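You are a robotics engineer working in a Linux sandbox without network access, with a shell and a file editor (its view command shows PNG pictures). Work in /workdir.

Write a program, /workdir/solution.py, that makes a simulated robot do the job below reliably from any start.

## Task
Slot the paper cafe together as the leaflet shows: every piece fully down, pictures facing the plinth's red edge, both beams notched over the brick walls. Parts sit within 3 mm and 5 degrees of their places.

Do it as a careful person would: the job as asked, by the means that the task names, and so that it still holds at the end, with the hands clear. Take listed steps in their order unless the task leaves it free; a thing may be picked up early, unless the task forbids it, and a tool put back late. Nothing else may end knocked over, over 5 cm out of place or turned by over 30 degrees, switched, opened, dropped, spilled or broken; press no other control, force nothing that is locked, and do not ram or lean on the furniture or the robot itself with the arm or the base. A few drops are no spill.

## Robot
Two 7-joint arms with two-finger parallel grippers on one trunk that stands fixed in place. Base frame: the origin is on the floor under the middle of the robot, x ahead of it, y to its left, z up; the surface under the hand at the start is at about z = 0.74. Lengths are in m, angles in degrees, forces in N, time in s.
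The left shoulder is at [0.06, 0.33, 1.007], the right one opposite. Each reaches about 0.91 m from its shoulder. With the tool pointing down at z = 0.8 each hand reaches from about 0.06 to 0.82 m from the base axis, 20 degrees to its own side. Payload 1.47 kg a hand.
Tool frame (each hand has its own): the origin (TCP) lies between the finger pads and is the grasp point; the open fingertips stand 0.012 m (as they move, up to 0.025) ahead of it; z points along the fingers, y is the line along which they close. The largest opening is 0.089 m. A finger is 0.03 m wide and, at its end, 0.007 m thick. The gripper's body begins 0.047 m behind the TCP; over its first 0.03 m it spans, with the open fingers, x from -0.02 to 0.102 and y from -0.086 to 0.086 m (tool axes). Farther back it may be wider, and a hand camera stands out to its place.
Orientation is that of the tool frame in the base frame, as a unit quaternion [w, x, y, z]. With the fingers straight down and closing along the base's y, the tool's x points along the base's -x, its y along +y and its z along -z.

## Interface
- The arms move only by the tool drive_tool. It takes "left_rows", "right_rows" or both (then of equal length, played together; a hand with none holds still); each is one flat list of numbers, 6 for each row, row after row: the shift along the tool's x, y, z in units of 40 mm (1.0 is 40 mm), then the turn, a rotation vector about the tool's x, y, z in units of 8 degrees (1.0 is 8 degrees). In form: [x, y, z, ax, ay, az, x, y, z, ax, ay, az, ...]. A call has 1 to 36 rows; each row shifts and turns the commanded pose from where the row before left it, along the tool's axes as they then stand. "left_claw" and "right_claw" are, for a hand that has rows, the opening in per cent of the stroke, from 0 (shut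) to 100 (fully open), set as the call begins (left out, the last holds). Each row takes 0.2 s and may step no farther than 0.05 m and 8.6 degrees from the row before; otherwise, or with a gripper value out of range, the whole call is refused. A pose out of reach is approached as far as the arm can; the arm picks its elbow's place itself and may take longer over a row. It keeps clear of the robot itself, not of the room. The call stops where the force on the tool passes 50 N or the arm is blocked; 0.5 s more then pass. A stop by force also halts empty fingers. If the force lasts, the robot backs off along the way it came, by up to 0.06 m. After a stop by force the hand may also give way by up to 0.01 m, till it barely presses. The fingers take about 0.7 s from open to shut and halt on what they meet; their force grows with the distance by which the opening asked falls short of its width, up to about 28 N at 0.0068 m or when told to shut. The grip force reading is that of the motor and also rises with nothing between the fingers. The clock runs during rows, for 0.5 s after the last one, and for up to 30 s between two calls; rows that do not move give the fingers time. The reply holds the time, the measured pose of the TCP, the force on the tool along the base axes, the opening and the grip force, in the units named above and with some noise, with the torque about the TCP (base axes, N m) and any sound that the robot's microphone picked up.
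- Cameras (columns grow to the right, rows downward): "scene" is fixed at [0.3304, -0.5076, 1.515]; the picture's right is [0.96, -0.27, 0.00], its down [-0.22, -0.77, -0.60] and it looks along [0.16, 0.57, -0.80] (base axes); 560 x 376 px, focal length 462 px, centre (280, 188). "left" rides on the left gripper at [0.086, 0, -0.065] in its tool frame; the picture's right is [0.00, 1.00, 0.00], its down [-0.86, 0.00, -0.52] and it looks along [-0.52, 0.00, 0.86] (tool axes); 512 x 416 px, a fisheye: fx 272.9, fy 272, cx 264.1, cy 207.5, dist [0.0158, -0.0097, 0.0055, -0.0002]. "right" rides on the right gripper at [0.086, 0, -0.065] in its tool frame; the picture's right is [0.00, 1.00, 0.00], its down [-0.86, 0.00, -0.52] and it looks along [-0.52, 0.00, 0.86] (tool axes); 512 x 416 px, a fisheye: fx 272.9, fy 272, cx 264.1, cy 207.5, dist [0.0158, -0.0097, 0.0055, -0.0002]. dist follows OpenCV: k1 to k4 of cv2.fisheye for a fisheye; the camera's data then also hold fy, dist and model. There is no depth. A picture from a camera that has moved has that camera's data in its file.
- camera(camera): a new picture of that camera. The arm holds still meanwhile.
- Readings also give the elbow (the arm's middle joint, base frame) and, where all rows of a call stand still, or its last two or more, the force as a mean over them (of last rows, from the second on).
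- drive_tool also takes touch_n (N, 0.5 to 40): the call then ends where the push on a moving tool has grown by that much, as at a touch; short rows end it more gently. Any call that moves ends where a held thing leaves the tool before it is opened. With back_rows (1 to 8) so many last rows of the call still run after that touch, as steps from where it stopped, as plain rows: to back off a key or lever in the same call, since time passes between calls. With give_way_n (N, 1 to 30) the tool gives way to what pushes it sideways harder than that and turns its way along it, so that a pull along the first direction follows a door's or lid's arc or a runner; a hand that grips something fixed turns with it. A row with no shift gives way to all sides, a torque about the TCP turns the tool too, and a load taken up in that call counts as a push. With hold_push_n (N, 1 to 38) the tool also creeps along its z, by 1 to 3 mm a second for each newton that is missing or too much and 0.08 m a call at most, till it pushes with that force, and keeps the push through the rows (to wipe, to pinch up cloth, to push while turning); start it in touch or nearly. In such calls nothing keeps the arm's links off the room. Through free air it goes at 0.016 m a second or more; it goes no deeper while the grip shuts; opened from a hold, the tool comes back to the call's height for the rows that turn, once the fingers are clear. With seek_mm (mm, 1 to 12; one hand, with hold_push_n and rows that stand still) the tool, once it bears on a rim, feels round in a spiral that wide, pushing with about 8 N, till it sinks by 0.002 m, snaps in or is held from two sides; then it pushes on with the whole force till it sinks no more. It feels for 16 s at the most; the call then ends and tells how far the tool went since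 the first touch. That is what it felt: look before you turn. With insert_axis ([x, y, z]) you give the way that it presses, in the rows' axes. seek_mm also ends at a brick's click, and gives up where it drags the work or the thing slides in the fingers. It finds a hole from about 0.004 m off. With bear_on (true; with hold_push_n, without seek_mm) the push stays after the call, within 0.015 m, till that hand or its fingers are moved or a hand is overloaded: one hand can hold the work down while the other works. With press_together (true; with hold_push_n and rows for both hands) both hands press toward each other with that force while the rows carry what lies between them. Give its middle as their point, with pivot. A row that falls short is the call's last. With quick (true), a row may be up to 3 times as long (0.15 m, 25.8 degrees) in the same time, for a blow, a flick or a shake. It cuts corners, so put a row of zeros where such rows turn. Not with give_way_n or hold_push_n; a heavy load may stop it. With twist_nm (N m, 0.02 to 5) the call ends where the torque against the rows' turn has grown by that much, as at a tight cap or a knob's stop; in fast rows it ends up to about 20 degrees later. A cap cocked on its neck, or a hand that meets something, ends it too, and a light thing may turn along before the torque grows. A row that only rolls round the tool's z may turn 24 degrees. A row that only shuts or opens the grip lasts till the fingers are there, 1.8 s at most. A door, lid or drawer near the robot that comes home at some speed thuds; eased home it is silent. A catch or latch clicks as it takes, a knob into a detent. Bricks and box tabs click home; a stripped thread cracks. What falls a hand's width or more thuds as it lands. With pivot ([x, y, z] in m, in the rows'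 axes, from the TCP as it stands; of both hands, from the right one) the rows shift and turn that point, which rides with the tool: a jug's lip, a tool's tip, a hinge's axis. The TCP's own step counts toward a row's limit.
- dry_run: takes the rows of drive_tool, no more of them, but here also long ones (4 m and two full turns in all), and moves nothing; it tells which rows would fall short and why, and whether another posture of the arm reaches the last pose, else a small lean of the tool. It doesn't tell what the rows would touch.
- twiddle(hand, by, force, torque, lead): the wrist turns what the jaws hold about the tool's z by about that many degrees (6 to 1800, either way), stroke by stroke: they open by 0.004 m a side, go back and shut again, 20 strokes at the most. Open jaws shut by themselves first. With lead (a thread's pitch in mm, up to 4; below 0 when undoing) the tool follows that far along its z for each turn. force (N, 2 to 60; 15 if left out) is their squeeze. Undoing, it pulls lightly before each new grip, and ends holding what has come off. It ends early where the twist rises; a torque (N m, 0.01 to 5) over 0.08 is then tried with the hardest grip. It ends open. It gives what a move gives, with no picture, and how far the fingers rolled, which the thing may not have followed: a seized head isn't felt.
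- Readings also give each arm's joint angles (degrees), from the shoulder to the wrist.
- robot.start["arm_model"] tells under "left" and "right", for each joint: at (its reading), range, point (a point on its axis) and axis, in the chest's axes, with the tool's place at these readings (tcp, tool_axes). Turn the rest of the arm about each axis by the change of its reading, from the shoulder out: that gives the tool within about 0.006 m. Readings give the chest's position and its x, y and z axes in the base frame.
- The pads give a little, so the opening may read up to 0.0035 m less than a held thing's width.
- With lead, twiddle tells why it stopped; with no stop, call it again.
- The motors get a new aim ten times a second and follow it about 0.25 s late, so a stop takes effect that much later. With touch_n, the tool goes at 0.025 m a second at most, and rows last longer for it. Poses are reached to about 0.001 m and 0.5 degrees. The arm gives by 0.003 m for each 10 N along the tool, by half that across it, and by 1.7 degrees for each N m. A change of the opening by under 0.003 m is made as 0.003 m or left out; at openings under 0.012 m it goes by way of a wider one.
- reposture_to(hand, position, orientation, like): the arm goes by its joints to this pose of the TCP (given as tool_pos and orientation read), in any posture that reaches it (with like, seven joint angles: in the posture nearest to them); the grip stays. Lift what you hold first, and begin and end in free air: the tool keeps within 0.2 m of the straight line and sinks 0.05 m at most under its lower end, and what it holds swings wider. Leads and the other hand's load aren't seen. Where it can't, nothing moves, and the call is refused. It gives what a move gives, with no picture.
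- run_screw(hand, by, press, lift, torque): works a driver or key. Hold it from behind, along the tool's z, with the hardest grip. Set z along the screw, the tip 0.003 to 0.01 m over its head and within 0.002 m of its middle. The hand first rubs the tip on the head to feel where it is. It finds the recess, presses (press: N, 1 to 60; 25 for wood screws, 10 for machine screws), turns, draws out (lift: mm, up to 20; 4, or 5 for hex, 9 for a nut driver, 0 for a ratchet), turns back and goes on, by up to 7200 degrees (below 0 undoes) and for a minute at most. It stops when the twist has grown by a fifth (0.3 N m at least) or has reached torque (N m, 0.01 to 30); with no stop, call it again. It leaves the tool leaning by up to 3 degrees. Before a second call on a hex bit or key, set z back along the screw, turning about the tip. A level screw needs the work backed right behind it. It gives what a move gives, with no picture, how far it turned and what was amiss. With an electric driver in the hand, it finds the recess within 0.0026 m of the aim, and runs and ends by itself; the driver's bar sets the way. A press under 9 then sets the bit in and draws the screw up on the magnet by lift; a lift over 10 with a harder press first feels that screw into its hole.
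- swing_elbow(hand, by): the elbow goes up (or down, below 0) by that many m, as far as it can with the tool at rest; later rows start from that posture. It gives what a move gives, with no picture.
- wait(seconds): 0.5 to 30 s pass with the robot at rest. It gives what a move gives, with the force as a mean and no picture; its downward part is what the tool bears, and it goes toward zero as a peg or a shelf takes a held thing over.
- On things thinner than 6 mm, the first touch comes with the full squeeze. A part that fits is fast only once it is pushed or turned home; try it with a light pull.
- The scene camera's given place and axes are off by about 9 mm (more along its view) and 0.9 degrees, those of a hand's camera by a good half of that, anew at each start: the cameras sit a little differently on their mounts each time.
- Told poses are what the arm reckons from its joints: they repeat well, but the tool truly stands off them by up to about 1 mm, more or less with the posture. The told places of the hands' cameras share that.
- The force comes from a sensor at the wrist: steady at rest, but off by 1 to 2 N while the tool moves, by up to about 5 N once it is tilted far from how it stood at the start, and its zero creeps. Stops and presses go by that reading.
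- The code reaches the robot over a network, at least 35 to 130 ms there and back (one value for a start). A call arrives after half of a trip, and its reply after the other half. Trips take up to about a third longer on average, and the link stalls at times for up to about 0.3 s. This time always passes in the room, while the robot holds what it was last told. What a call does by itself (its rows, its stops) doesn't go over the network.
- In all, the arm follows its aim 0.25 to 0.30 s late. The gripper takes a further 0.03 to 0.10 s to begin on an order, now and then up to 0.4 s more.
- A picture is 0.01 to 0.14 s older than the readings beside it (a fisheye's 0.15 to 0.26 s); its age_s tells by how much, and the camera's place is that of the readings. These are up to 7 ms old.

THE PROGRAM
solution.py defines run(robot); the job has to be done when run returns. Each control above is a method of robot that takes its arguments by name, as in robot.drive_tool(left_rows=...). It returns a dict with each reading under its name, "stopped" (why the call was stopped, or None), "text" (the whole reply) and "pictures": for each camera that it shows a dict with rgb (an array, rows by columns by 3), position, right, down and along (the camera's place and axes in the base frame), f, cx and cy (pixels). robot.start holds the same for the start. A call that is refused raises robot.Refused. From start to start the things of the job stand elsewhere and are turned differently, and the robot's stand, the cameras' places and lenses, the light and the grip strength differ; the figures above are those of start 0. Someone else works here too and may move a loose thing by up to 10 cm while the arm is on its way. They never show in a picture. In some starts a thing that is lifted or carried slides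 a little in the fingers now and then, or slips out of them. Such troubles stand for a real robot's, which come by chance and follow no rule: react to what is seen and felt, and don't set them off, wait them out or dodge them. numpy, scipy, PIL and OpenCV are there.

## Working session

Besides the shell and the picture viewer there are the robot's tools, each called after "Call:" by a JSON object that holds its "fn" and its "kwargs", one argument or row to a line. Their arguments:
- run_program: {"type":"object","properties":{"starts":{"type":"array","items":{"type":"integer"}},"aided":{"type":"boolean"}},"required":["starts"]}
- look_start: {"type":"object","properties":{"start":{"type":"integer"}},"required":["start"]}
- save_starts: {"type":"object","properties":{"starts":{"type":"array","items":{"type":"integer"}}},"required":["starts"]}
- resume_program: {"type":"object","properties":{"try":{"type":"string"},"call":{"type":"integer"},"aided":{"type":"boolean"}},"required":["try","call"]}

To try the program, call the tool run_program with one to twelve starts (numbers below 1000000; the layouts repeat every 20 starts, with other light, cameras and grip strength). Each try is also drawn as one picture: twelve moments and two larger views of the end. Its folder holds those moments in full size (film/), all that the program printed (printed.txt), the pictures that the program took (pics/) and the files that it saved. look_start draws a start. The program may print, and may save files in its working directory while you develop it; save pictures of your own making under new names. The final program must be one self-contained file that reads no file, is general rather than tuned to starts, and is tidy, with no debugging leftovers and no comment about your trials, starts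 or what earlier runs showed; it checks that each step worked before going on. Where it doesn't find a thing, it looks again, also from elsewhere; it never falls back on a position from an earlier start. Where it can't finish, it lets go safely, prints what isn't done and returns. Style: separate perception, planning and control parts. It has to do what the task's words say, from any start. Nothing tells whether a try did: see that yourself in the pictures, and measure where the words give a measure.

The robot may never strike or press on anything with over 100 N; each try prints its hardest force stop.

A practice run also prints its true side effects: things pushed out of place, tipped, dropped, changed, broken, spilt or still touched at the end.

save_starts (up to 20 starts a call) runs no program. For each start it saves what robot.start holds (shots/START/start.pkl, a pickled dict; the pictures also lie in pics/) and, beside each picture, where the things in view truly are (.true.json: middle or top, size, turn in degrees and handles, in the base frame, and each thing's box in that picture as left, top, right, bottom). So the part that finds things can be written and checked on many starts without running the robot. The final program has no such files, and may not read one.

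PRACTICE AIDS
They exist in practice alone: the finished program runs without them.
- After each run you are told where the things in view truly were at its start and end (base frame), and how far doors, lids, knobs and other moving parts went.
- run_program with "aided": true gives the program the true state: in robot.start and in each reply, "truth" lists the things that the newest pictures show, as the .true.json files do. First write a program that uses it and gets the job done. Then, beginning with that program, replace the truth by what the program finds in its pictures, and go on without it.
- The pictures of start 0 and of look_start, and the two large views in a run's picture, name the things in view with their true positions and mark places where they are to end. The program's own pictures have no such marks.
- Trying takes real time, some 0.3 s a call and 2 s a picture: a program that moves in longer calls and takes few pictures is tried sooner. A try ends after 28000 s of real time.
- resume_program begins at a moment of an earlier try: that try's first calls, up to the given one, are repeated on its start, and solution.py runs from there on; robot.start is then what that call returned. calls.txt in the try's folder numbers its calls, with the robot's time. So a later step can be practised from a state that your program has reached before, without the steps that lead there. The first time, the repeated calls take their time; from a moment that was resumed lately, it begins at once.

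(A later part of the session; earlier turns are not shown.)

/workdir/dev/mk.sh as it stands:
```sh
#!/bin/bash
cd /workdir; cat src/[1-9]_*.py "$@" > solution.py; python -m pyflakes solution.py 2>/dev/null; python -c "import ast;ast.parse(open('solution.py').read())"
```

```bash
cd /workdir; for r in 031_start39 031_start41; do echo $r; paste <(grep camera runs/$r/calls.txt | awk '{print $1, $2}' | tail -32) <(ls runs/$r/pics | grep png | tail -32) | tr '\n' ';'; echo; done; cat runs/029_start32/printed.txt; grep -n "not in its seat" -B32 -A22 runs/029_start32/log.txt | cut -c1-170
```

```text
031_start39
325 594.4	368_left.png;333 608.7	376_left.png;336 617.3	379_right.png;343 630.6	387_right.png;348 640.5	392_right.png;356 654.7	401_right.png;360 665.2	405_left.png;366 675.7	411_left.png;370 688.8	415_left.png;375 697.2	421_right.png;382 708.0	428_left.png;383 709.0	429_left.png;384 709.9	430_left.png;389 719.6	435_left.png;392 723.3	438_left.png;395 728.0	442_left.png;398 734.9	445_left.png;401 760.9	448_left.png;405 771.0	453_left.png;408 790.7	456_left.png;411 793.8	459_left.png;417 807.2	465_right.png;420 811.6	469_left.png;424 821.9	473_left.png;429 833.9	478_right.png;440 853.4	489_left.png;443 856.2	493_left.png;449 869.8	499_right.png;452 874.2	502_left.png;458 887.3	508_left.png;463 897.0	513_left.png;469 905.6	520_right.png;
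031_start41
306 507.4	349_right.png;311 525.1	354_left.png;319 539.4	363_left.png;322 548.2	366_right.png;326 557.4	371_right.png;331 566.4	376_right.png;339 584.3	384_right.png;343 593.4	389_left.png;347 601.9	393_left.png;352 615.1	399_right.png;359 626.6	406_left.png;360 627.3	407_left.png;361 628.3	408_left.png;366 637.6	413_left.png;369 641.2	416_left.png;372 646.7	419_left.png;375 654.1	423_left.png;378 678.2	426_left.png;381 681.2	429_left.png;384 694.8	433_left.png;387 698.1	436_left.png;393 711.7	442_right.png;396 715.6	445_left.png;402 728.5	452_left.png;407 739.8	457_right.png;415 752.6	465_left.png;419 762.3	469_left.png;425 776.7	476_right.png;428 780.3	479_left.png;434 792.0	485_left.png;439 801.2	490_left.png;445 809.1	496_right.png;
   0.0 #0    > unfold left
   2.5 #1    > unfold right
   4.7 #2    > locate_kit 
   4.7 #2    > survey 
   4.7 #2      parked right [  15.  -48.  -16.  142.  -12.   84. -145.]
   4.7 #2      > calibrate  left
   9.0 #4        SHORT left [ 1.1  2.1  2.1  0.  -0.  -0.1] goal [-70.   90.  130.  -13.9 159.4   2.5] [  31.   10.    9.  122.  -28.   38. -109.] t: 9.0 left_tool_pos: [0.4922, 0.018, 0.8909] left_orientation: [0.173, -0.093, 0.98, 0.016] left_force: [-0.1, 0.2, 0.0] left_ft_torque: [-0.02, -0.01, -0.01] left_finger_gap: 0.0121 left_grasp_force: 0.0 left_joint angles: [31.4, 10.0, 8.9, 122.2, -27.9, 38.4, -108.6] left_elbow: [0.1429, 0.2699, 
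  26.7 #25       kit [570.6 -89.  766.8   0.    0.    0.1] mount [ 91.9   2.3 -67.8 -24.8 -23.8  87.4]
  32.7 #27     > unfold left
  34.2 #28     parked left [  14.  -48.  -16.  142.  -12.   84. -145.]
  34.2 #28     > calibrate  right
  54.6 #52       kit [570.  -90.5 766.5   0.    0.   -0. ] mount [ 83.9  -2.1 -62.5 -24.9 -24.9  87.9]
  54.6 #52     parked left [  15.  -48.  -16.  142.  -12.   84. -145.]
  63.7 #56     view right plinth [-0.1, 0.3, 0.2, 0.0, 0.3, 0.1] misfit 0.01
  74.5 #60     view right plinth [-0.1, -0.2, -0.2, -0.1, 0.1, -0.1] misfit 0.05
  84.2 #63     > unfold right
  86.0 #64     parked right [  15.  -48.  -16.  142.  -12.   84. -145.]
  91.3 #68     view left plinth [0.3, -0.3, -0.3, 0.1, 0.0, 0.0] misfit 0.04
  93.7 #71     view left plinth [-0.2, -0.7, -0.5, -0.0, 0.0, -0.1] misfit 0.05
  93.7 #71     in_rails S([127.   -0.1 -16.   69.5 -69.5 -69.1] gain 0.40 like 0.89 cover 0.88)
  93.7 #71     in_rails S([ 120.  -222.1  -16.    69.6  -69.6  -69.1] gain 0.32 like 0.83 cover 0.63)
  93.7 #71     in_rails S([120.  222.2 -16.   69.4 -69.4 -69.2] gain 0.28 like 0.84 cover 0.54)
  93.7 #71     in_rails S([-110.  -221.5  -16.    69.7  -69.7  -69. ] gain 0.07 like 0.90 cover 0.19)
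  93.7 #71     in_rails S([-110.   222.3  -16.    70.4  -70.4  -68.6] gain 0.10 like 0.86 cover 0.28)
  93.7 #71     in_rails S([  30.  -265.   -16.    69.4  -69.4  -69.2] gain 0.32 like 0.86 cover 0.62)
  93.7 #71     in_rails S([ 30.  255.4 -16.   68.6 -68.6 -69.7] gain 0.34 like 0.93 cover 0.66)
  93.7 #71     in_rails S([  30.  -174.9  -16.    69.4  -69.4  -69.2] gain 0.44 like 0.88 cover 0.92)
  93.7 #71     in_rails S([ 30.  160.2 -16.   69.4 -69.4 -69.2] gain 0.45 like 0.94 cover 0.75)
  93.7 #71     in_rails S([-45.  290.7 -16.   69.1 -69.1 -69.4] gain 0.26 like 0.90 cover 0.60)
  93.7 #71     in_rails S([ -45.  -269.5  -16.    69.9  -69.9  -68.9] gain 0.14 like 0.78 cover 0.41)
  93.7 #71     in_rails S([-45.  222.6 -16.   69.2 -69.2 -69.3] gain 0.41 like 0.86 cover 0.79)
  93.7 #71     in_rails S([-45.  160.1 -16.   69.  -69.  -69.4] gain 0.37 like 0.84 cover 0.83)
  93.7 #71     in_rails S([ -45.  -165.   -16.    69.3  -69.3  -69.3] gain 0.21 like 0.82 cover 0.52)
  93.7 #71     = espresso machine centre [  29.9 -174.9   20. ] yaw -90.0 tilt 0.2  TRUE 
  93.7 #71     = dresser centre [  29.9 -265.    23.5] yaw -90.0 tilt 0.2  TRUE 
  93.7 #71     = pot plant centre [ 29.9 160.2  16.5] yaw -90.0 tilt 0.2  TRUE 
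  93.7 #71     = counter centre [ 30.5 255.4  13.5] yaw -90.0 tilt 0.9  TRUE 
  93.7 #71     = blue chair centre [-44.8 160.1  11. ] yaw -90.0 tilt 0.3  TRUE 
  93.7 #71     = round table centre [-44.9 290.7   8.7] yaw -90.0 tilt 0.2  TRUE 
  93.7 #71     = red chair centre [ -45. -165.   11.] yaw -90.0 tilt 0.0  TRUE 
  93.7 #71     = flower box centre [ -45.3 -269.5    4. ] yaw -90.0 tilt 0.9  TRUE 
  93.7 #71     = chalkboard centre [-45.  222.6   8.2] yaw -90.0 tilt 0.1  TRUE 
  93.7 #71     = striped wall centre [126.7  -0.1  40. ] yaw -90.0 tilt 0.3  TRUE 
  93.7 #71     = left brick wall centre [119.8 222.2  40. ] yaw -90.0 tilt 0.2  TRUE 
  93.7 #71     = right brick wall centre [ 119.6 -222.1   40. ] yaw -90.0 tilt 0.5  TRUE 
  93.7 #71     = bunting beam centre [-110.3  222.3   -2.5] yaw -90.0 tilt 1.5  TRUE 
  93.7 #71     = awning beam centre [-110.2 -221.5    3. ] yaw -90.0 tilt 0.5  TRUE 
  93.7 #71   > fetch  espresso machine
  93.7 #71     > choose_grasp  espresso machine
  93.7 #71     < choose_grasp (right, G([  -0.    60.2    0.    -0.  -127.3  127.3] gap 18 w 3 bite 37 pitch 0)) cpu 0.8
 102.6 #73     parked left [  29.  -52.  -25.  142.  -19.   88. -136.]
 105.5 #76     view right plinth None misfit 0.09
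 105.5 #76     near S([  30.7 -174.9  -16.    69.3  -69.3  -69.3] gain 0.53 like 0.90 cover 1.14)
 105.5 #76     = espresso machine centre [  30.7 -174.9   20. ] yaw -90.0 tilt 0.0  TRUE 
 105.5 #76     > choose_grasp  espresso machine
 105.5 #76     < choose_grasp (right, G([  -0.    60.2    0.    -0.  -127.3  127.3] gap 18 w 3 bite 37 pitch 0)) cpu 0.2
 112.6 #79     . right stop: - F [-0.4  0.4  0.1] gap 17.6  
 114.2 #80     . right stop: - F [-2.3  0.4  0.8] gap 2.9  
 116.5 #81   > place  right
 116.5 #81     parked left [  29.  -52.  -24.  142.  -19.   88. -136.]
 120.0 #83     > measure_grip  right
 120.0 #84       view right plinth [0.4, -0.2, 0.1, 0.0, 0.2, 0.0] misfit 0.03
 124.2 #87       view left plinth [-0.3, 0.9, 1.0, -0.1, 0.0, 0.0] misfit 0.09
 124.2 #87       near S([ 36.1  35.7  32.1  69.4 -69.1 -69.2] gain 0.09 like 0.87 cover 0.28)
 124.2 #87       = espresso machine centre [36.1 35.7 68.1] yaw -89.8 tilt 0.1  TRUE 
 124.2 #87       grip [   0.    60.4    0.    -0.1  127.2 -127.2]
 124.2 #87     > insert right
 129.6 #88       . right stop: stopped in row 20 (right hand): the force on the tool changed by as mu F [ 0.1 -0.2  1.1] gap 3.3 [-0.1  0.5 -0.   0.  -0.4  0. ] 
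 129.6 #88     < insert True cpu 0.0
 129.6 #88     > let_go  right
 136.5 #93       view left plinth [-0.4, -0.4, -0.0, -0.0, -0.0, -0.1] misfit 0.09
 136.5 #93       near S([ 36.   36.3 -12.   68.9 -68.9 -69.5] gain 0.25 like 0.90 cover 0.59)
 136.5 #93       near S([ 36.   36.5 -12.2  68.7 -68.5 -69.8] gain 0.25 like 0.91 cover 0.59)
 136.5 #93       check S([ 36.   36.3 -12.   68.9 -68.9 -69.5] gain 0.25 like 0.90 cover 0.59)
 136.5 #93       = espresso machine centre [36.3 36.3 24. ] yaw -90.0 tilt 0.5  TRUE 
 136.5 #93   > fetch  dresser
 136.5 #93     > choose_grasp  dresser
 136.5 #93     < choose_grasp (right, G([  -0.    67.2    0.    -0.  -127.3  127.3] gap 18 w 3 bite 37 pitch 0)) cpu 0.7
 141.7 #95     parked left [  47.  -60.  -34.  141.  -29.   94. -124.]
 149.2 #98     view right plinth [-0.4, 0.1, 0.2, -0.1, 0.1, 0.0] misfit 0.03
 149.2 #98     near S([  30.2 -264.7  -16.    69.5  -69.5  -69.2] gain 0.57 like 0.88 cover 0.92)
 149.2 #98     = dresser centre [  30.  -264.7   23.5] yaw -90.0 tilt 0.3  TRUE 
 149.2 #98     > choose_grasp  dresser
 149.2 #98     < choose_grasp (right, G([  -0.    67.2    0.    -0.  -127.3  127.3] gap 18 w 3 bite 37 pitch 0)) cpu 0.2
 159.8 #101    . right stop: - F [0.4 0.3 0. ] gap 18.0  
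 161.4 #102    . right stop: - F [-0.2  0.3  0.2] gap 2.9  
 163.7 #103  > place  right
 163.7 #103    parked left [  47.  -60.  -33.  141.  -29.   94. -124.]
 167.4 #105    > measure_grip  right
 167.4 #106      view right plinth [0.3, 0.0, -0.5, -0.0, 0.1, -0.1] misfit 0.05
 171.8 #109      view left plinth [0.4, 0.3, 0.2, -0.1, 0.1, 0.1] misfit 0.07
 171.8 #109      near S([ 35.6 -33.8  31.8  69.6 -69.  -69.2] gain 0.12 like 0.85 cover 0.35)
 171.8 #109      = dresser centre [ 35.5 -34.   71.3] yaw -89.7 tilt 0.2  TRUE 
 171.8 #109      grip [  -0.1   68.     0.    -0.  -127.3  127.3]
 171.8 #109    > insert right
 177.2 #110      . right stop: stopped in row 20 (right hand): the force on the tool changed by as mu F [-0.2  0.2  1.2] gap 2.9 [ 0.   0.2 -0.3 -0.1 -0.2  0.3] 
 177.2 #110    < insert True cpu 0.0
 177.2 #110    > let_go  right
 182.2 #115      view left plinth [0.0, -0.6, -0.1, -0.2, 0.1, 0.0] misfit 0.08
 182.2 #115      near S([ 36.  -34.3 -12.   67.8 -67.8 -70.2] gain 0.25 like 0.91 cover 0.54)
 182.2 #115      near S([ 36.  -34.2 -12.2  67.6 -67.4 -70.6] gain 0.25 like 0.91 cover 0.54)
 182.2 #115      check S([ 36.  -34.3 -12.   67.8 -67.8 -70.2] gain 0.25 like 0.91 cover 0.54)
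 182.2 #115      = dresser centre [ 37.3 -34.3  27.5] yaw -90.0 tilt 2.0  TRUE 
 182.2 #115  > fetch  pot plant
 182.2 #115    > choose_grasp  pot plant
 182.2 #115    < choose_grasp (right, G([ 4.6 60.3  0.  89.8 -7.9 -7.9] gap 18 w 3 bite 29 pitch 0)) cpu 0.5
 186.8 #117    parked left [  34.  -54.  -28.  141.  -22.   89. -132.]
 190.6 #120    view right plinth [0.4, 0.3, 0.2, -0.0, 0.0, 0.1] misfit 0.06
 190.6 #120    near S([ 30.4 160.2 -16.   70.  -70.  -68.8] gain 0.65 like 0.93 cover 1.08)
 190.6 #120    = pot plant centre [ 29.8 160.2  16.5] yaw -90.0 tilt 1.0  TRUE 
 190.6 #120    > choose_grasp  pot plant
 190.6 #120    < choose_grasp (right, G([ 4.6 60.3  0.  89.8 -7.9 -7.9] gap 18 w 3 bite 29 pitch 0)) cpu 0.1
 201.6 #123    . right stop: - F [0.7 0.2 0.8] gap 18.0  
 204.6 #125    . right stop: - F [-0.9  0.1  0.1] gap 2.9  
 206.8 #126  > place  right
 206.8 #126    parked left [  34.  -54.  -28.  141.  -22.   89. -132.]
 210.4 #128    > measure_grip  right
 210.4 #129      view right plinth [-0.4, -0.3, 0.1, -0.1, -0.0, -0.1] misfit 0.05
 214.9 #132      view left plinth [0.2, 0.6, 0.1, -0.0, 0.1, -0.0] misfit 0.06
 214.9 #132      near S([  9.  -53.1  32.   67.6 -70.3 -67.5] gain 0.14 like 0.88 cover 0.37)
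 214.9 #132      = pot plant centre [  9.  -51.8  64.5] yaw -89.9 tilt 2.3  TRUE 
 214.9 #132      grip [ 6.  60.9  0.  89.6 -9.6 -9.6]
 214.9 #132    > insert right
 220.2 #133      . right stop: stopped in row 20 (right hand): the force on the tool changed by as mu F [-0.1 -0.3  1.1] gap 2.9 [ 0.1  0.4 -0.2 -0.2  0.   0. ] 
 220.2 #133    < insert True cpu 0.0
 220.2 #133    > let_go  right
 227.6 #138      view left plinth [-0.1, 0.4, -0.2, -0.2, -0.0, -0.0] misfit 0.08
 227.6 #138      near S([  9.  -52.1 -12.   68.7 -68.7 -69.6] gain 0.33 like 0.93 cover 0.61)
 227.6 #138      near S([  9.  -51.9 -11.1  69.7 -70.  -68.7] gain 0.33 like 0.93 cover 0.61)
 227.6 #138      check S([  9.  -52.1 -12.   68.7 -68.7 -69.6] gain 0.33 like 0.93 cover 0.61)
 227.6 #138      = pot plant centre [  9.4 -52.1  20.5] yaw -90.0 tilt 0.8  TRUE 
 227.6 #138  > fetch  counter
 227.6 #138    > choose_grasp  counter
 227.6 #138    < choose_grasp (left, G([-6.  60.7 -0.  89.8  7.9  7.9] gap 18 w 3 bite 25 pitch 0)) cpu 0.8
 236.3 #140    > unfold right
 238.1 #141    parked right [  14.  -48.  -16.  142.  -12.   84. -145.]
 241.1 #144    view left plinth None misfit 0.00
 241.1 #144    near S([ 30.6 255.2 -16.   68.2 -68.2 -70. ] gain 0.67 like 0.94 cover 1.15)
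 241.1 #144    = counter centre [ 31.4 255.2  13.5] yaw -90.0 tilt 1.5  TRUE 
 241.1 #144    > choose_grasp  counter
 241.1 #144    < choose_grasp (left, G([-6.  60.7 -0.  89.8  7.9  7.9] gap 18 w 3 bite 25 pitch 0)) cpu 0.2
 247.8 #147    . left stop: - F [-0.2  0.   0.1] gap 17.6  
 250.8 #149    . left stop: - F [-2.   0.2  0.1] gap 3.3  
 253.1 #150  > place  left
 253.1 #150    parked right [  14.  -48.  -16.  142.  -12.   84. -145.]
 256.5 #152    > measure_grip  left
 256.5 #153      view left plinth [0.3, 0.4, 0.1, 0.0, -0.1, 0.1] misfit 0.05
 262.6 #157      view right plinth [0.1, 0.5, -0.2, -0.0, 0.2, -0.0] misfit 0.18
 262.6 #157      near S([  8.2  20.   31.6  68.7 -69.8 -69. ] gain 0.14 like 0.93 cover 0.34)
 262.6 #157      = counter centre [ 8.2 20.3 61.1] yaw -90.3 tilt 0.6  TRUE 
 262.6 #157      grip [-4.4 61.1  0.  89.8  7.3  7.3]
 262.6 #157    > insert left
 267.9 #158      . left stop: stopped in row 20 (left hand): the force on the tool changed by as muc F [-0.1 -0.4  0.5] gap 2.9 [-0.2  0.7 -0.3  0.1  0.2  0.1] 
 267.9 #158    < insert True cpu 0.0
 267.9 #158    > let_go  left
 271.0 #161      view right plinth [-0.1, -0.0, -0.0, -0.1, 0.1, -0.0] misfit 0.08
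 271.0 #161      near S([  9.   19.6 -12.   67.9 -67.9 -70.2] gain 0.13 like 0.93 cover 0.30)
 271.0 #161      near S([  9.   19.7 -12.2  67.6 -67.5 -70.4] gain 0.13 like 0.93 cover 0.30)
 271.0 #161      check S([  9.   19.6 -12.   67.9 -67.9 -70.2] gain 0.13 like 0.93 cover 0.30)
 271.0 #161      = counter centre [10.  19.6 17.5] yaw -90.0 tilt 1.9  TRUE 
 271.0 #161  > fetch  blue chair
 271.0 #161    > choose_grasp  blue chair
 271.0 #161    < choose_grasp (right, G([-0.  50.2  0.  90.   0.  -0. ] gap 18 w 3 bite 29 pitch 0)) cpu 0.4
 278.4 #163    parked left [  30.  -52.  -25.  141.  -20.   88. -136.]
 280.4 #166    view right plinth [0.5, 0.3, 0.1, -0.0, -0.0, 0.1] misfit 0.08
 280.4 #166    near S([-45.1 159.6 -16.   68.9 -68.9 -69.5] gain 0.54 like 0.92 cover 0.96)
 280.4 #166    = blue chair centre [-44.9 159.6  11. ] yaw -90.0 tilt 0.5  TRUE 
 280.4 #166    > choose_grasp  blue chair
 280.4 #166    < choose_grasp (right, G([-0.  50.2  0.  90.   0.  -0. ] gap 18 w 3 bite 29 pitch 0)) cpu 0.1
 291.4 #169    . right stop: - F [-0.1  0.7  0.9] gap 17.6  
 293.3 #170    . right stop: - F [-1.2  0.2  0.7] gap 2.9  
 295.6 #171  > place  right
 295.6 #171    parked left [  30.  -52.  -25.  141.  -20.   88. -136.]
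 299.0 #173    > measure_grip  right
 299.0 #174      view right plinth [-0.2, -0.0, 0.2, -0.1, 0.1, 0.0] misfit 0.06
 305.5 #178      view left plinth [-0.2, -0.1, -0.2, 0.0, 0.1, -0.1] misfit 0.06
 305.5 #178      near S([-19.2 -36.6  32.9  68.8 -69.6 -68.9] gain 0.08 like 0.83 cover 0.18)
 305.5 #178      = blue chair centre [-19.2 -36.3  59.9] yaw -90.1 tilt 0.6  TRUE 
 305.5 #178      grip [ 0.8 49.5  0.  90.  -0.6 -0.6]
 305.5 #178    > insert right
< truncated lines 185-397 >
... [  14.  -48.  -16.  142.  -12.   84. -145.]
 604.6 #328    > measure_grip  left
 604.6 #329      view left plinth [-0.2, -0.3, 0.2, 0.2, -0.1, -0.2] misfit 0.10
 613.9 #332      view right plinth [-0.4, 0.4, -0.6, -0.0, 0.1, 0.0] misfit 0.04
 613.9 #332      near S([ 0.6 80.8 31.9 89.8  0.1 -0.2] gain 0.22 like 0.86 cover 0.43)
 613.9 #332      = left brick wall centre [ 0.8 81.  87.9] yaw -0.0 tilt 0.3  TRUE 
 613.9 #332      grip [ -8.7 102.9   0.   89.8   7.8   7.8]
 613.9 #332    > insert left
 619.3 #333      . left stop: stopped in row 20 (left hand): the force on the tool changed by as muc F [-0.5  0.2 -0.1] gap 2.9 [ 0.   0.5  0.  -0.1 -0.  -0. ] 
 619.3 #333    < insert True cpu 0.0
 619.3 #333    > let_go  left
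 625.0 #338      view right plinth [0.4, -0.2, 0.3, 0.0, 0.0, 0.1] misfit 0.07
 625.0 #338      near S([ -0.   80.  -12.   91.2   0.    0. ] gain 0.12 like 0.78 cover 0.33)
 625.0 #338      near S([  0.1  80.  -12.4  90.8   0.1  -0.1] gain 0.12 like 0.78 cover 0.33)
 625.0 #338      check S([ -0.   80.  -12.   91.2   0.    0. ] gain 0.12 like 0.78 cover 0.33)
 625.0 #338      = left brick wall centre [-0.  78.8 44. ] yaw 0.0 tilt 1.2  TRUE 
 625.0 #338  > fetch  right brick wall
 625.0 #338    > choose_grasp  right brick wall
 625.0 #338    < choose_grasp (right, G([ -0.  100.2   0.   90.    0.   -0. ] gap 18 w 3 bite 37 pitch 0)) cpu 0.3
 630.9 #340    parked left [  12.  -48.  -14.  143.  -10.   84. -147.]
 632.9 #343    view right plinth [-0.7, 0.5, -0.4, -0.1, 0.0, 0.0] misfit 0.04
 632.9 #343    near S([ 120.2 -222.2  -16.    69.4  -69.4  -69.2] gain 0.44 like 0.85 cover 0.77)
 632.9 #343    = right brick wall centre [ 120.1 -222.2   40. ] yaw -90.0 tilt 0.1  TRUE 
 632.9 #343    > choose_grasp  right brick wall
 632.9 #343    < choose_grasp (right, G([  -0.   100.2    0.    -0.  -127.3  127.3] gap 18 w 3 bite 37 pitch 0)) cpu 0.3
 643.2 #346    . right stop: - F [-0.1  0.   1. ] gap 18.5  
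 644.9 #347    . right stop: - F [-0.1 -0.2  0.7] gap 2.9  
 647.2 #348  > place  right
 647.2 #348    parked left [  12.  -48.  -14.  143.  -10.   84. -147.]
 650.4 #350    > measure_grip  right
 650.4 #351      view right plinth [0.5, -0.1, 0.5, 0.3, -0.2, -0.2] misfit 0.09
 656.7 #355      view left plinth [-0.2, 0.1, -0.5, -0.1, -0.0, -0.0] misfit 0.07
 656.7 #355      near S([  -0.6  -79.9   31.3    0.6 -127.1 -127.1] gain 0.22 like 0.82 cover 0.41)
 656.7 #355      = right brick wall centre [ -0.7 -79.9  87.3] yaw -179.6 tilt 0.1  TRUE 
 656.7 #355      grip [  -0.6  100.3    0.    -0.1  127.2 -127.2]
 656.7 #355    > insert right
 662.1 #356      . right stop: stopped in row 20 (right hand): the force on the tool changed by as mu F [ 0.4 -0.2  1. ] gap 2.9 [-0.9  0.2 -0.2 -0.   0.  -0.1] 
 662.1 #356    < insert True cpu 0.0
 662.1 #356    > let_go  right
 665.2 #359      view left plinth [0.1, 0.0, -0.0, -0.1, -0.1, 0.0] misfit 0.09
 665.2 #359      near S([   0.4  -80.   -12.     0.  -127.4 -127.2] gain 0.10 like 0.72 cover 0.32)
 665.2 #359      near S([  0.9 -80.  -11.5  -0.4 127.4 126.8] gain 0.10 like 0.72 cover 0.32)
 665.2 #359      check S([   0.4  -80.   -12.     0.  -127.4 -127.2] gain 0.10 like 0.72 cover 0.32)
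 665.2 #359      = right brick wall centre [  0.4 -79.9  44. ] yaw -180.0 tilt 0.1  TRUE 
 665.2 #359  > fetch  bunting beam
 665.2 #359    > choose_grasp  bunting beam
 665.2 #359    < choose_grasp (right, G([   0.    39.2   -0.    -0.  -127.3  127.3] gap 18 w 3 bite 13 pitch 0)) cpu 0.6
 670.2 #361    parked left [  12.  -48.  -15.  142.  -11.   84. -146.]
 673.3 #364    view right plinth None misfit 0.07
 673.3 #364    near S([-111.4  221.1  -16.    68.   -68.   -70.1] gain 0.06 like 0.84 cover 0.26)
 673.3 #364    = bunting beam centre [-111.   221.1   -2.5] yaw -90.0 tilt 1.7  TRUE 
 673.3 #364    > choose_grasp  bunting beam
 673.3 #364    < choose_grasp (right, G([ 0.  39.2 -0.  90.   0.  -0. ] gap 18 w 3 bite 13 pitch 0)) cpu 0.0
 680.2 #367    . right stop: - F [-0.4 -0.3  1.1] gap 18.0  
 683.0 #369    . right stop: - F [0.4 0.1 0.7] gap 2.9  
 685.2 #370  > place  right
 685.2 #370    > wall_tops  left
 685.2 #371      view left plinth None misfit 0.01
 685.2 #371      near S([   0.   -80.   -12.     0.  -127.3 -127.3] gain 0.00 like 0.35 cover 0.00)
 685.2 #371      near S([   0.   -80.   -12.     0.  -127.3 -127.3] gain 0.00 like 0.35 cover 0.00)
 685.2 #371      check S([   0.   -80.   -12.     0.  -127.3 -127.3] gain 0.00 like 0.35 cover 0.00)
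 685.2 #371      = right brick wall centre [  0. -80.  44.] yaw -180.0 tilt 0.0  TRUE 
 685.2 #372      view left plinth None misfit 0.01
 685.2 #372      near S([   0.   -80.   -12.     0.  -127.3 -127.3] gain 0.00 like 0.35 cover 0.00)
 685.2 #372      near S([   0.   -80.   -12.     0.  -127.3 -127.3] gain 0.00 like 0.35 cover 0.00)
 685.2 #372      check S([   0.   -80.   -12.     0.  -127.3 -127.3] gain 0.00 like 0.35 cover 0.00)
 685.2 #372      = right brick wall centre [  0. -80.  44.] yaw -180.0 tilt 0.0  TRUE 
 685.2 #373      view left plinth None misfit 0.01
 685.2 #373      near S([   0.   -80.   -12.     0.  -127.3 -127.3] gain 0.00 like 0.35 cover 0.00)
 685.2 #373      near S([   0.   -80.   -12.     0.  -127.3 -127.3] gain 0.00 like 0.35 cover 0.00)
 685.2 #373      check S([   0.   -80.   -12.     0.  -127.3 -127.3] gain 0.00 like 0.35 cover 0.00)
 685.2 #373      = right brick wall centre [  0. -80.  44.] yaw -180.0 tilt 0.0  TRUE 
bunting beam: it is not in its seat
 685.2 #373  > search  right brick wall
 701.8 #376    parked right [  -3.  -46.   -4.  143.   -3.   83. -155.]
 705.8 #379    view left plinth [0.7, 0.1, 1.0, 0.1, 0.1, 0.1] misfit 0.09
 711.8 #382    view left plinth [-0.3, -0.1, -0.1, -0.0, 0.1, -0.1] misfit 0.10
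 716.2 #385    view left plinth [0.3, 0.1, -0.4, 0.0, -0.0, -0.1] misfit 0.08
 719.3 #388    view left plinth [0.0, 0.4, -0.7, -0.1, -0.1, 0.2] misfit 0.10
 719.3 #388    near S([ 35.4  36.1 -12.   68.9 -68.9 -69.5] gain 0.07 like 0.63 cover 0.51)
 719.3 #388    near S([ 36.  -34.1 -12.   69.2 -69.2 -69.3] gain 0.14 like 0.48 cover 0.72)
 719.3 #388    near S([  8.  -52.3 -12.   68.5 -68.5 -69.8] gain 0.07 like 0.39 cover 0.63)
 719.3 #388    near S([ 10.2  19.7 -12.   70.3 -70.3 -68.6] gain 0.08 like 0.66 cover 0.48)
 719.3 #388    near S([-18.  -36.7 -12.   70.1 -70.1 -68.7] gain 0.12 like 0.62 cover 0.49)
 719.3 #388    near S([-18.6  -2.1 -12.   69.  -69.  -69.5] gain 0.14 like 0.71 cover 0.54)
 719.3 #388    near S([-18.8  32.8 -12.   69.6 -69.6 -69.1] gain 0.09 like 0.59 cover 0.46)
 719.3 #388    near S([-52.6  50.2 -12.   67.8 -67.8 -70.3] gain 0.09 like 0.68 cover 0.39)
 719.3 #388    near S([-51.4 -54.  -12.   68.9 -68.9 -69.5] gain 0.20 like 0.70 cover 0.62)
 719.3 #388    near S([ 64.8   0.2 -12.   67.9 -67.9 -70.2] gain 0.28 like 0.59 cover 0.75)
 719.3 #388    anywhere S([ -0.2 -80.6 -10.9  90.1   0.3  -0.2] gain 0.21 like 0.72 cover 0.85)
 747.4 #391    view left plinth [-0.6, -0.5, 0.7, 0.4, 0.1, -0.2] misfit 0.12
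 753.5 #394    view left plinth [0.7, 0.9, -0.6, 0.0, -0.2, 0.1] misfit 0.07
 753.5 #394    anywhere S([  0.  -80.3 -11.6  -0.3 126.8 126.8] gain 0.41 like 0.72 cover 1.73)
 753.5 #394    = right brick wall centre [ -0.5 -80.3  44.4] yaw 179.7 tilt 0.6  TRUE 
 753.5 #394  > place  right
 753.5 #394    > wall_tops  left
 766.2 #397      view left plinth None misfit 0.18
 766.2 #397      near S([  -0.3  -80.   -12.     0.  -126.9 -127.7] gain 0.25 like 0.86 cover 0.56)
 766.2 #397      near S([  0.  -80.  -12.8  -0.  127.4 127.1] gain 0.25 like 0.86 cover 0.56)
 766.2 #397      check S([  -0.3  -80.   -12.     0.  -126.9 -127.7] gain 0.25 like 0.86 cover 0.56)
 766.2 #397      = right brick wall centre [ -0.3 -80.3  44. ] yaw -180.0 tilt 0.3  TRUE 
 769.1 #400      view left plinth [-0.4, -0.8, 0.3, 0.2, -0.2, -0.0] misfit 0.11
 769.1 #400      near S([  0.1  80.  -12.   91.6   0.    0. ] gain 0.30 like 0.76 cover 0.76)
 769.1 #400      near S([ -0.   80.  -12.   91.6   0.1  -0.1] gain 0.31 like 0.76 cover 0.76)
 769.1 #400      check S([  0.1  80.  -12.   91.6   0.    0. ] gain 0.30 like 0.76 cover 0.76)
 769.1 #400      = left brick wall centre [ 0.1 78.4 44. ] yaw 0.0 tilt 1.6  TRUE 
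 769.1 #400    tops [0.6 2.8]
 773.3 #402    parked left [  44.  -58.  -33.  141.  -27.   93. -126.]
 780.3 #404    > measure_grip  right
 780.3 #405      view right plinth [0.8, -0.9, 0.3, -0.3, -0.1, 0.1] misfit 0.06
 784.7 #408      view left plinth [-0.3, 0.3, -0.0, -0.0, 0.2, 0.1] misfit 0.05
 784.7 #408      near S([ 38.3   0.3 132.4  69.5 -68.9 -69.4] gain 0.24 like 0.91 cover 0.42)
 784.7 #408      = bunting beam centre [ 38.3   0.2 145.9] yaw -89.8 tilt 0.3  TRUE 
 784.7 #408      grip [-1.4 38.6 -0.  90.   0.2  0.2]
 784.7 #408    > straddle right
 792.3 #409      . right stop: stopped in row 31 (right hand): the force on the tool changed by as mu F [-0.1 -0.1  1.8] gap 2.9 [-0.6 -0.7 -0.  -0.2 -0.1  0. ] 
 792.3 #409    < straddle True cpu 0.0
 792.3 #409    > let_go  right
 795.5 #412      view left plinth [0.2, -0.0, 0.3, -0.0, 0.1, -0.0] misfit 0.09
 795.5 #412      near S([ 40.   -0.1  80.   71.3 -71.3 -68. ] gain 0.16 like 0.92 cover 0.36)
 795.5 #412      near S([ 40.   -0.   79.6  70.3 -70.1 -68.9] gain 0.17 like 0.92 cover 0.37)
 795.5 #412      check S([ 40.   -0.1  80.   71.3 -71.3 -68. ] gain 0.16 like 0.92 cover 0.36)
 795.5 #412      = bunting beam centre [39.4 -0.1 93.5] yaw -90.0 tilt 2.7  TRUE 
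 795.5 #412  > fetch  awning beam
 795.5 #412    > choose_grasp  awning beam
 795.5 #412    < choose_grasp (right, G([ 0.  42.2 -0.  90.   0.  -0. ] gap 18 w 3 bite 21 pitch 0)) cpu 0.6
 800.5 #414    parked left [  43.  -58.  -32.  141.  -27.   92. -127.]
 808.8 #417    view right plinth [-0.2, 1.0, -0.5, 0.2, 0.0, 0.0] misfit 0.02
 808.8 #417    near S([-110.1 -222.8  -16.    68.9  -68.9  -69.5] gain 0.13 like 0.90 cover 0.28)
 808.8 #417    = awning beam centre [-110.  -222.8    3. ] yaw -90.0 tilt 0.5  TRUE 
 808.8 #417    > choose_grasp  awning beam
 808.8 #417    < choose_grasp (right, G([ 0.  42.2 -0.  90.   0.  -0. ] gap 18 w 3 bite 21 pitch 0)) cpu 0.1
 819.5 #420    . right stop: - F [-0.2 -0.3  1.3] gap 18.0  
 821.2 #421    . right stop: - F [-0.4 -0.1  1.6] gap 2.9  
 823.5 #422  > place  right
 823.5 #422    > wall_tops  left
 827.1 #424      SHORT left [ 1.8  0.8  2.5 -0.1  0.3 -0.3] goal [  8.3  18.  141.   -1.2 171.1 -34.4] [  66.   35.  -42.   93.   51.   52. -175.] t: 827.1 left_tool_pos: [0.5782, -0.0707, 0.9053] left_orientation: [0.044, -0.008, 0.98, -0.196] left_force: [-0.4, 0.4, -0.5] left_ft_torque: [-0.05, -0.07, 0.03] left_finger_gap: 0.0889 left_grasp_force: 0.1 left_joint angles: [66.5, 35.0, -41.6, 93.2, 50.9, 52.1, -175.4] left_elbow: [0.1718, 0.1
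 836.0 #428      view left plinth [0.3, -0.3, 0.0, 0.2, -0.0, -0.1] misfit 0.08
 836.0 #428      near S([   0.7  -80.   -12.     0.  -127.  -127.5] gain 0.19 like 0.75 cover 0.52)
 836.0 #428      near S([  0.7 -80.  -12.   -0.1 127.  127.5] gain 0.19 like 0.75 cover 0.52)
 836.0 #428      check S([   0.7  -80.   -12.     0.  -127.  -127.5] gain 0.19 like 0.75 cover 0.52)
 836.0 #428      = right brick wall centre [  0.7 -80.2  44. ] yaw -180.0 tilt 0.2  TRUE 
 839.3 #431      view left plinth None misfit 0.11
 839.3 #431      near S([  0.3  80.  -12.   89.9   0.    0. ] gain 0.28 like 0.85 cover 0.66)
 839.3 #431      near S([  0.5  80.  -12.8  90.3   0.1  -0.1] gain 0.29 like 0.86 cover 0.66)
 839.3 #431      check S([  0.3  80.  -12.   89.9   0.    0. ] gain 0.28 like 0.85 cover 0.66)
 839.3 #431      = left brick wall centre [ 0.3 80.1 44. ] yaw 0.0 tilt 0.1  TRUE 
 839.3 #431    tops [ 0.4 -0.2]
 846.9 #433    > unfold left
 850.9 #434    parked left [  14.  -48.  -16.  142.  -12.   84. -145.]
 854.7 #436    > measure_grip  right
 854.7 #437      view right plinth [-0.3, -1.1, 0.3, -0.1, -0.0, -0.2] misfit 0.04
 858.4 #440      view left plinth [0.4, 0.0, -0.3, -0.1, -0.1, -0.0] misfit 0.03
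 858.4 #440      near S([-40.1   0.4 132.8  69.8 -68.8 -69.5] gain 0.22 like 0.92 cover 0.42)
 858.4 #440      = awning beam centre [-40.1   0.2 151.8] yaw -89.8 tilt 0.5  TRUE 
 858.4 #440      grip [-0.7 41.5  0.  90.   0.3  0.3]
 858.4 #440    > straddle right
 865.2 #441      . right stop: stopped in row 28 (right hand): the force on the tool changed by as mu F [ 0.  -0.2  2.1] gap 2.9 [-0.1  0.3 -0.   0.2 -0.1 -0.1] 
 865.2 #441    < straddle True cpu 0.0
 865.2 #441    > let_go  right
 870.2 #446      view left plinth [-0.4, -0.1, 0.3, -0.1, -0.1, 0.0] misfit 0.10
 870.2 #446      near S([-40.    0.2  80.   69.9 -69.9 -68.9] gain 0.14 like 0.91 cover 0.36)
 870.2 #446      near S([-40.    0.3  79.9  69.8 -69.3 -69.4] gain 0.14 like 0.91 cover 0.36)
 870.2 #446      check S([-40.    0.2  80.   69.9 -69.9 -68.9] gain 0.14 like 0.91 cover 0.36)
 870.2 #446      = awning beam centre [-40.3   0.2  99. ] yaw -90.0 tilt 0.8  TRUE 
 870.2 #446  > inspect 
 879.8 #449    > unfold right
 884.6 #450    parked right [  14.  -48.  -16.  142.  -12.   84. -145.]
 886.8 #453    view left plinth [0.2, 0.2, -0.5, -0.2, -0.3, 0.2] misfit 0.04
 890.3 #455    parked left [  -8.  -46.   -1.  143.   -1.   83. -158.]
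 895.1 #459    view right plinth [-0.5, 0.4, -0.1, -0.2, 0.0, 0.0] misfit 0.05
 895.1 #459    near S([  0.   80.  -12.   89.9   0.    0. ] gain 0.09 like 0.70 cover 0.27)
 895.1 #459    near S([  0.   80.  -12.   89.9   0.    0. ] gain 0.09 like 0.70 cover 0.27)
 895.1 #459    check S([  0.   80.  -12.   89.9   0.    0. ] gain 0.09 like 0.70 cover 0.27)
 895.1 #459    = left brick wall centre [ 0.  80.1 44. ] yaw 0.0 tilt 0.1  TRUE 
 895.1 #459    near S([  -0.6  -80.   -12.     0.  -127.3 -127.3] gain 0.05 like 0.51 cover 0.26)
 895.1 #459    near S([ -1.9 -80.  -11.4  -0.1 127.5 127. ] gain 0.05 like 0.48 cover 0.27)
 895.1 #459    check S([  -0.6  -80.   -12.     0.  -127.3 -127.3] gain 0.05 like 0.51 cover 0.26)
 895.1 #459    = right brick wall centre [ -0.6 -80.   44. ] yaw -180.0 tilt 0.0  TRUE 
 895.1 #459    near S([ 40.   -0.1  80.   70.2 -70.2 -68.7] gain 0.27 like 0.90 cover 0.66)
 895.1 #459    near S([ 40.   -0.   79.5  69.9 -69.5 -69.3] gain 0.27 like 0.91 cover 0.66)
 895.1 #459    check S([ 40.   -0.1  80.   70.2 -70.2 -68.7] gain 0.27 like 0.90 cover 0.66)
 895.1 #459    = bunting beam centre [39.7 -0.1 93.5] yaw -90.0 tilt 1.2  TRUE 
 895.1 #459    near S([-40.    0.3  80.   69.  -69.  -69.5] gain 0.17 like 0.87 cover 0.54)
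 895.1 #459    near S([-40.    0.5  80.7  70.1 -68.8 -70.1] gain 0.18 like 0.88 cover 0.53)
 895.1 #459    check S([-40.    0.3  80.   69.  -69.  -69.5] gain 0.17 like 0.87 cover 0.54)
 895.1 #459    = awning beam centre [-39.9   0.3  99. ] yaw -90.0 tilt 0.4  TRUE 
 895.1 #459  > finish 
 895.1 #459    parked left [  -8.  -46.   -1.  143.   -1.   83. -158.]
 901.6 #461    parked right [  16.  -49.  -16.  143.  -12.   85. -144.]
The cafe is built.
cpu 130.268626548 calls 461 attempts [2, 2, 2, 2, 2, 2, 2, 2, 2, 2, 2, 3, 3, 2]grep: runs/029_start32/log.txt: No such file or directory
```

```bash
cd /workdir; sed -n 135,200p runs/031_start40/calls.txt | awk '{printf "%s:%s:%s ", $1,$2,$4}'; echo; paste <(grep camera runs/031_start40/calls.txt | awk '{print $1, $2}') <(ls runs/031_start40/pics | grep png | tail -n $(grep -c camera runs/031_start40/calls.txt)) | sed -n 30,48p | tr '\n' ';'; ls runs/031_start40/pics | head -8; cat runs/031_start40/pics/$(ls runs/031_start40/pics | grep json | sed -n 40p) | head -c 900
```

```text
135:212.3:drive_tool 136:212.6:dry_run 137:216.9:drive_tool 138:217.0:camera 139:217.8:dry_run 140:225.6:drive_tool 141:226.5:drive_tool 142:228.8:drive_tool 143:229.8:drive_tool 144:231.5:drive_tool 145:233.7:drive_tool 146:234.0:dry_run 147:237.4:drive_tool 148:237.5:camera 149:238.9:dry_run 150:241.6:drive_tool 151:241.6:camera 152:245.6:drive_tool 153:246.7:drive_tool 154:249.2:drive_tool 155:250.2:drive_tool 156:252.8:drive_tool 157:253.8:drive_tool 158:256.2:drive_tool 159:257.2:drive_tool 160:259.5:drive_tool 161:261.1:drive_tool 162:261.2:dry_run 163:262.2:drive_tool 164:262.3:camera 165:263.8:camera 166:267.8:drive_tool 167:268.9:drive_tool 168:271.4:drive_tool 169:272.4:drive_tool 170:274.7:drive_tool 171:275.8:drive_tool 172:278.1:drive_tool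 173:279.1:drive_tool 174:281.7:drive_tool 175:283.3:drive_tool 176:283.4:dry_run 177:284.4:drive_tool 178:284.5:camera 179:286.0:camera 180:291.1:drive_tool 181:292.7:drive_tool 182:294.1:drive_tool 183:295.3:dry_run 184:297.8:drive_tool 185:297.8:camera 186:299.0:dry_run 187:303.0:drive_tool 188:303.3:dry_run 189:306.2:drive_tool 190:306.3:camera 191:307.0:dry_run 192:309.9:drive_tool 193:312.3:drive_tool 194:313.3:drive_tool 195:315.2:drive_tool 196:317.4:drive_tool 197:317.5:dry_run 198:320.8:drive_tool 199:320.9:camera 200:322.3:dry_run 
123 186.7	150_left.png;127 192.6	154_right.png;133 206.8	161_right.png;138 217.0	167_left.png;148 237.5	178_left.png;151 241.6	182_right.png;164 262.3	196_left.png;165 263.8	197_right.png;178 284.5	212_left.png;179 286.0	213_right.png;185 297.8	220_right.png;190 306.3	225_left.png;199 320.9	235_left.png;202 325.3	238_right.png;206 334.7	243_right.png;211 342.5	248_left.png;219 356.6	257_left.png;222 360.9	260_right.png;228 372.0	267_right.png;000_left.json
000_left.png
000_right.json
000_right.png
000_scene.json
000_scene.png
006_left.json
006_left.png
{"position": [0.2123, 0.0813, 0.9457], "right": [0.7658, 0.4128, 0.4932], "down": [0.0432, -0.7981, 0.601], "along": [0.6417, -0.4389, -0.629], "f": 272.9, "cx": 264.1, "cy": 207.5, "fy": 272.0, "dist": [0.0158, -0.0097, 0.0055, -0.0002], "model": "fisheye", "age_s": 0.248}
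```

```bash
cd /workdir; python - <<'EOF'
import cv2, numpy as np
n=['178_left','182_right','196_left','197_right','212_left','213_right']
im=[cv2.imread(f'runs/031_start40/pics/{k}.png') for k in n]
top=np.hstack([cv2.resize(i[60:360,110:410],None,fx=1.8,fy=1.8,interpolation=cv2.INTER_CUBIC) for i in im[1::2]])
bot=np.hstack([cv2.resize(i[60:360,110:410],None,fx=1.8,fy=1.8,interpolation=cv2.INTER_CUBIC) for i in im[0::2]])
cv2.imwrite('view/a.png',np.vstack([top,bot]))
EOF
```

```text
(no output)
```

View /workdir/view/a.png

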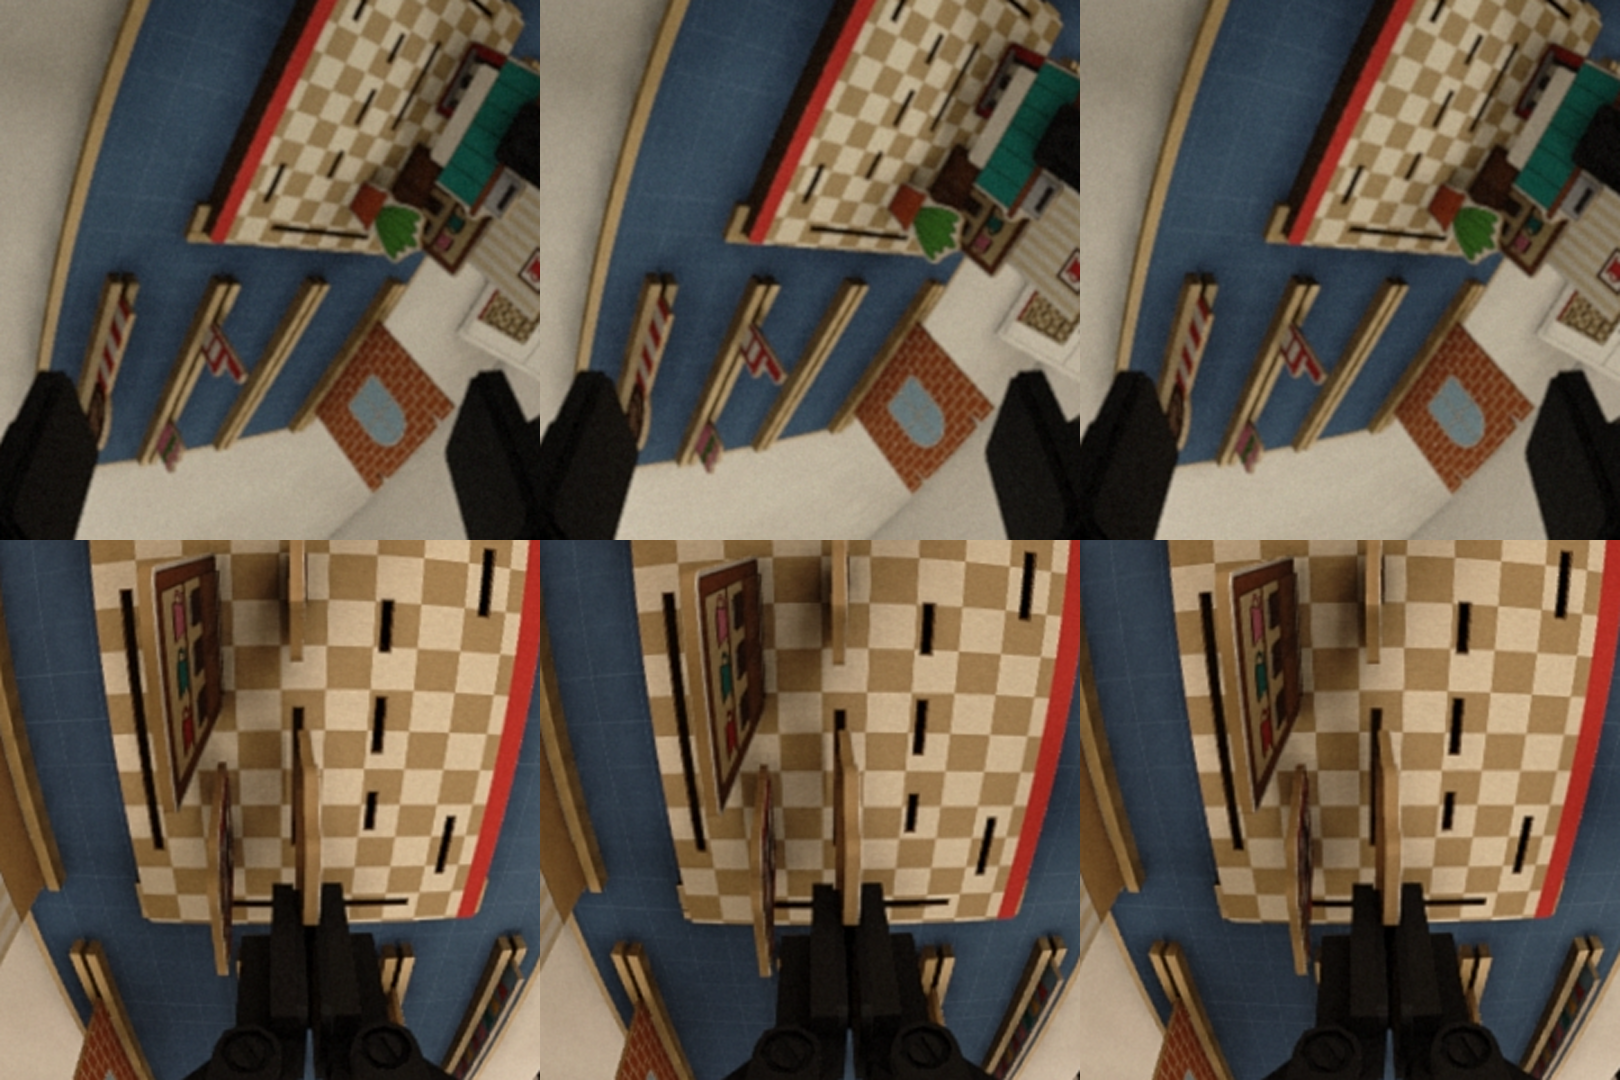

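```bash
cd /workdir; cp solution.py dev/final_031.py; echo "DEV['limit'] = 190" > dev/x_limit.py; dev/mk.sh dev/tail.py dev/x_limit.py; tail -3 solution.py
```

```text
    pickle.dump(DEV['views'], open('views.pkl', 'wb')); pickle.dump(DEV.get('states'), open('states.pkl', 'wb'))
    print('cpu', time.process_time(), 'calls', DEV['calls'], 'attempts', [p.attempts for p in builder.scene.pieces])
DEV['limit'] = 190
```

Call:
{"fn": "run_program", "kwargs": {
  "starts": [40],
  "aided": true
}}

```text
start 40: the program ran to its end; ended at 313 s after 190 calls; force stops 0; side effects: cs table is still touched; picture: runs/032_start40/film.png
truly, at the start (base frame, m): espresso machine cutout middle [0.45, -0.115, 0.787], turned -90.0 degrees; dresser cutout middle [0.45, -0.205, 0.79], turned -90.0 degrees; counter cutout middle [0.45, 0.315, 0.781], turned -90.0 degrees; pot plant cutout middle [0.45, 0.22, 0.783], turned -90.0 degrees; red chair cutout middle [0.375, -0.105, 0.778], turned -90.0 degrees; round table cutout middle [0.375, 0.35, 0.776], turned -90.0 degrees; blue chair cutout middle [0.375, 0.22, 0.778], turned -90.0 degrees; flower box cutout middle [0.375, -0.21, 0.771], turned -90.0 degrees; chalkboard cutout middle [0.375, 0.282, 0.775], turned -90.0 degrees; striped wall cutout middle [0.547, 0.06, 0.807], turned -90.0 degrees; brick wall cutout middle [0.54, 0.282, 0.807], turned -90.0 degrees; brick wall cutout middle [0.54, -0.162, 0.807], turned -90.0 degrees; bunting beam cutout middle [0.31, 0.282, 0.764], turned -90.0 degrees; awning beam cutout middle [0.31, -0.162, 0.77], turned -90.0 degrees; chequered plinth middle [0.42, 0.06, 0.759], turned -90.0 degrees; blue project board middle [0.425, 0.06, 0.751], turned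 -90.0 degrees
truly, at the end (base frame, m): espresso machine cutout middle [0.457, 0.096, 0.792], turned -90.0 degrees; dresser cutout middle [0.459, 0.026, 0.795], turned -90.0 degrees; counter cutout middle [0.43, 0.08, 0.785], turned -90.0 degrees; pot plant cutout middle [0.43, 0.008, 0.788], turned -90.0 degrees; red chair cutout middle [0.376, -0.105, 0.778], turned -90.0 degrees; round table cutout middle [0.401, 0.059, 0.824], turned -90.0 degrees; blue chair cutout middle [0.402, 0.023, 0.783], turned -90.0 degrees; flower box cutout middle [0.375, -0.21, 0.771], turned -90.0 degrees; chalkboard cutout middle [0.376, 0.282, 0.775], turned -90.0 degrees; striped wall cutout middle [0.548, 0.06, 0.807], turned -90.0 degrees; brick wall cutout middle [0.541, 0.282, 0.807], turned -90.0 degrees; brick wall cutout middle [0.54, -0.162, 0.807], turned -90.0 degrees; bunting beam cutout middle [0.311, 0.282, 0.764], turned -90.0 degrees; awning beam cutout middle [0.31, -0.162, 0.77], turned -90.0 degrees; chequered plinth middle [0.421, 0.06, 0.759], turned -90.0 degrees; blue project board middle [0.426, 0.06, 0.751], turned -90.0 degrees
#191  File "solution.py", line 1416, in drive
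    if self.play(self.rows(waypoints, step, pause=0 if touch else 1), gap, touch):
       ~~~~~~~~~^^^^^^^^^^^^^^^^^^^^^^^^^^^^^^^^^^^^^^^^^^^^^^^^^^^^^^^^^^^^^^^^^
  File "solution.py", line 1390, in play
    self.readings.update(self.robot.drive_tool(**options))
                         ~~~~~~~~~~~~~~~~~~~~~^^^^^^^^^^^
  File "solution.py", line 2115, in call
    if DEV['calls'] > DEV.get('limit', 2200): raise RuntimeError('too many calls')
                                              ^^^^^^^^^^^^^^^^^^^^^^^^^^^^^^^^^^^^
RuntimeError: too many calls

#191 cpu 39.601431311 calls 191 attempts [2, 2, 2, 2, 2, 2, 0, 0, 0, 0, 0, 0, 0, 0]
```

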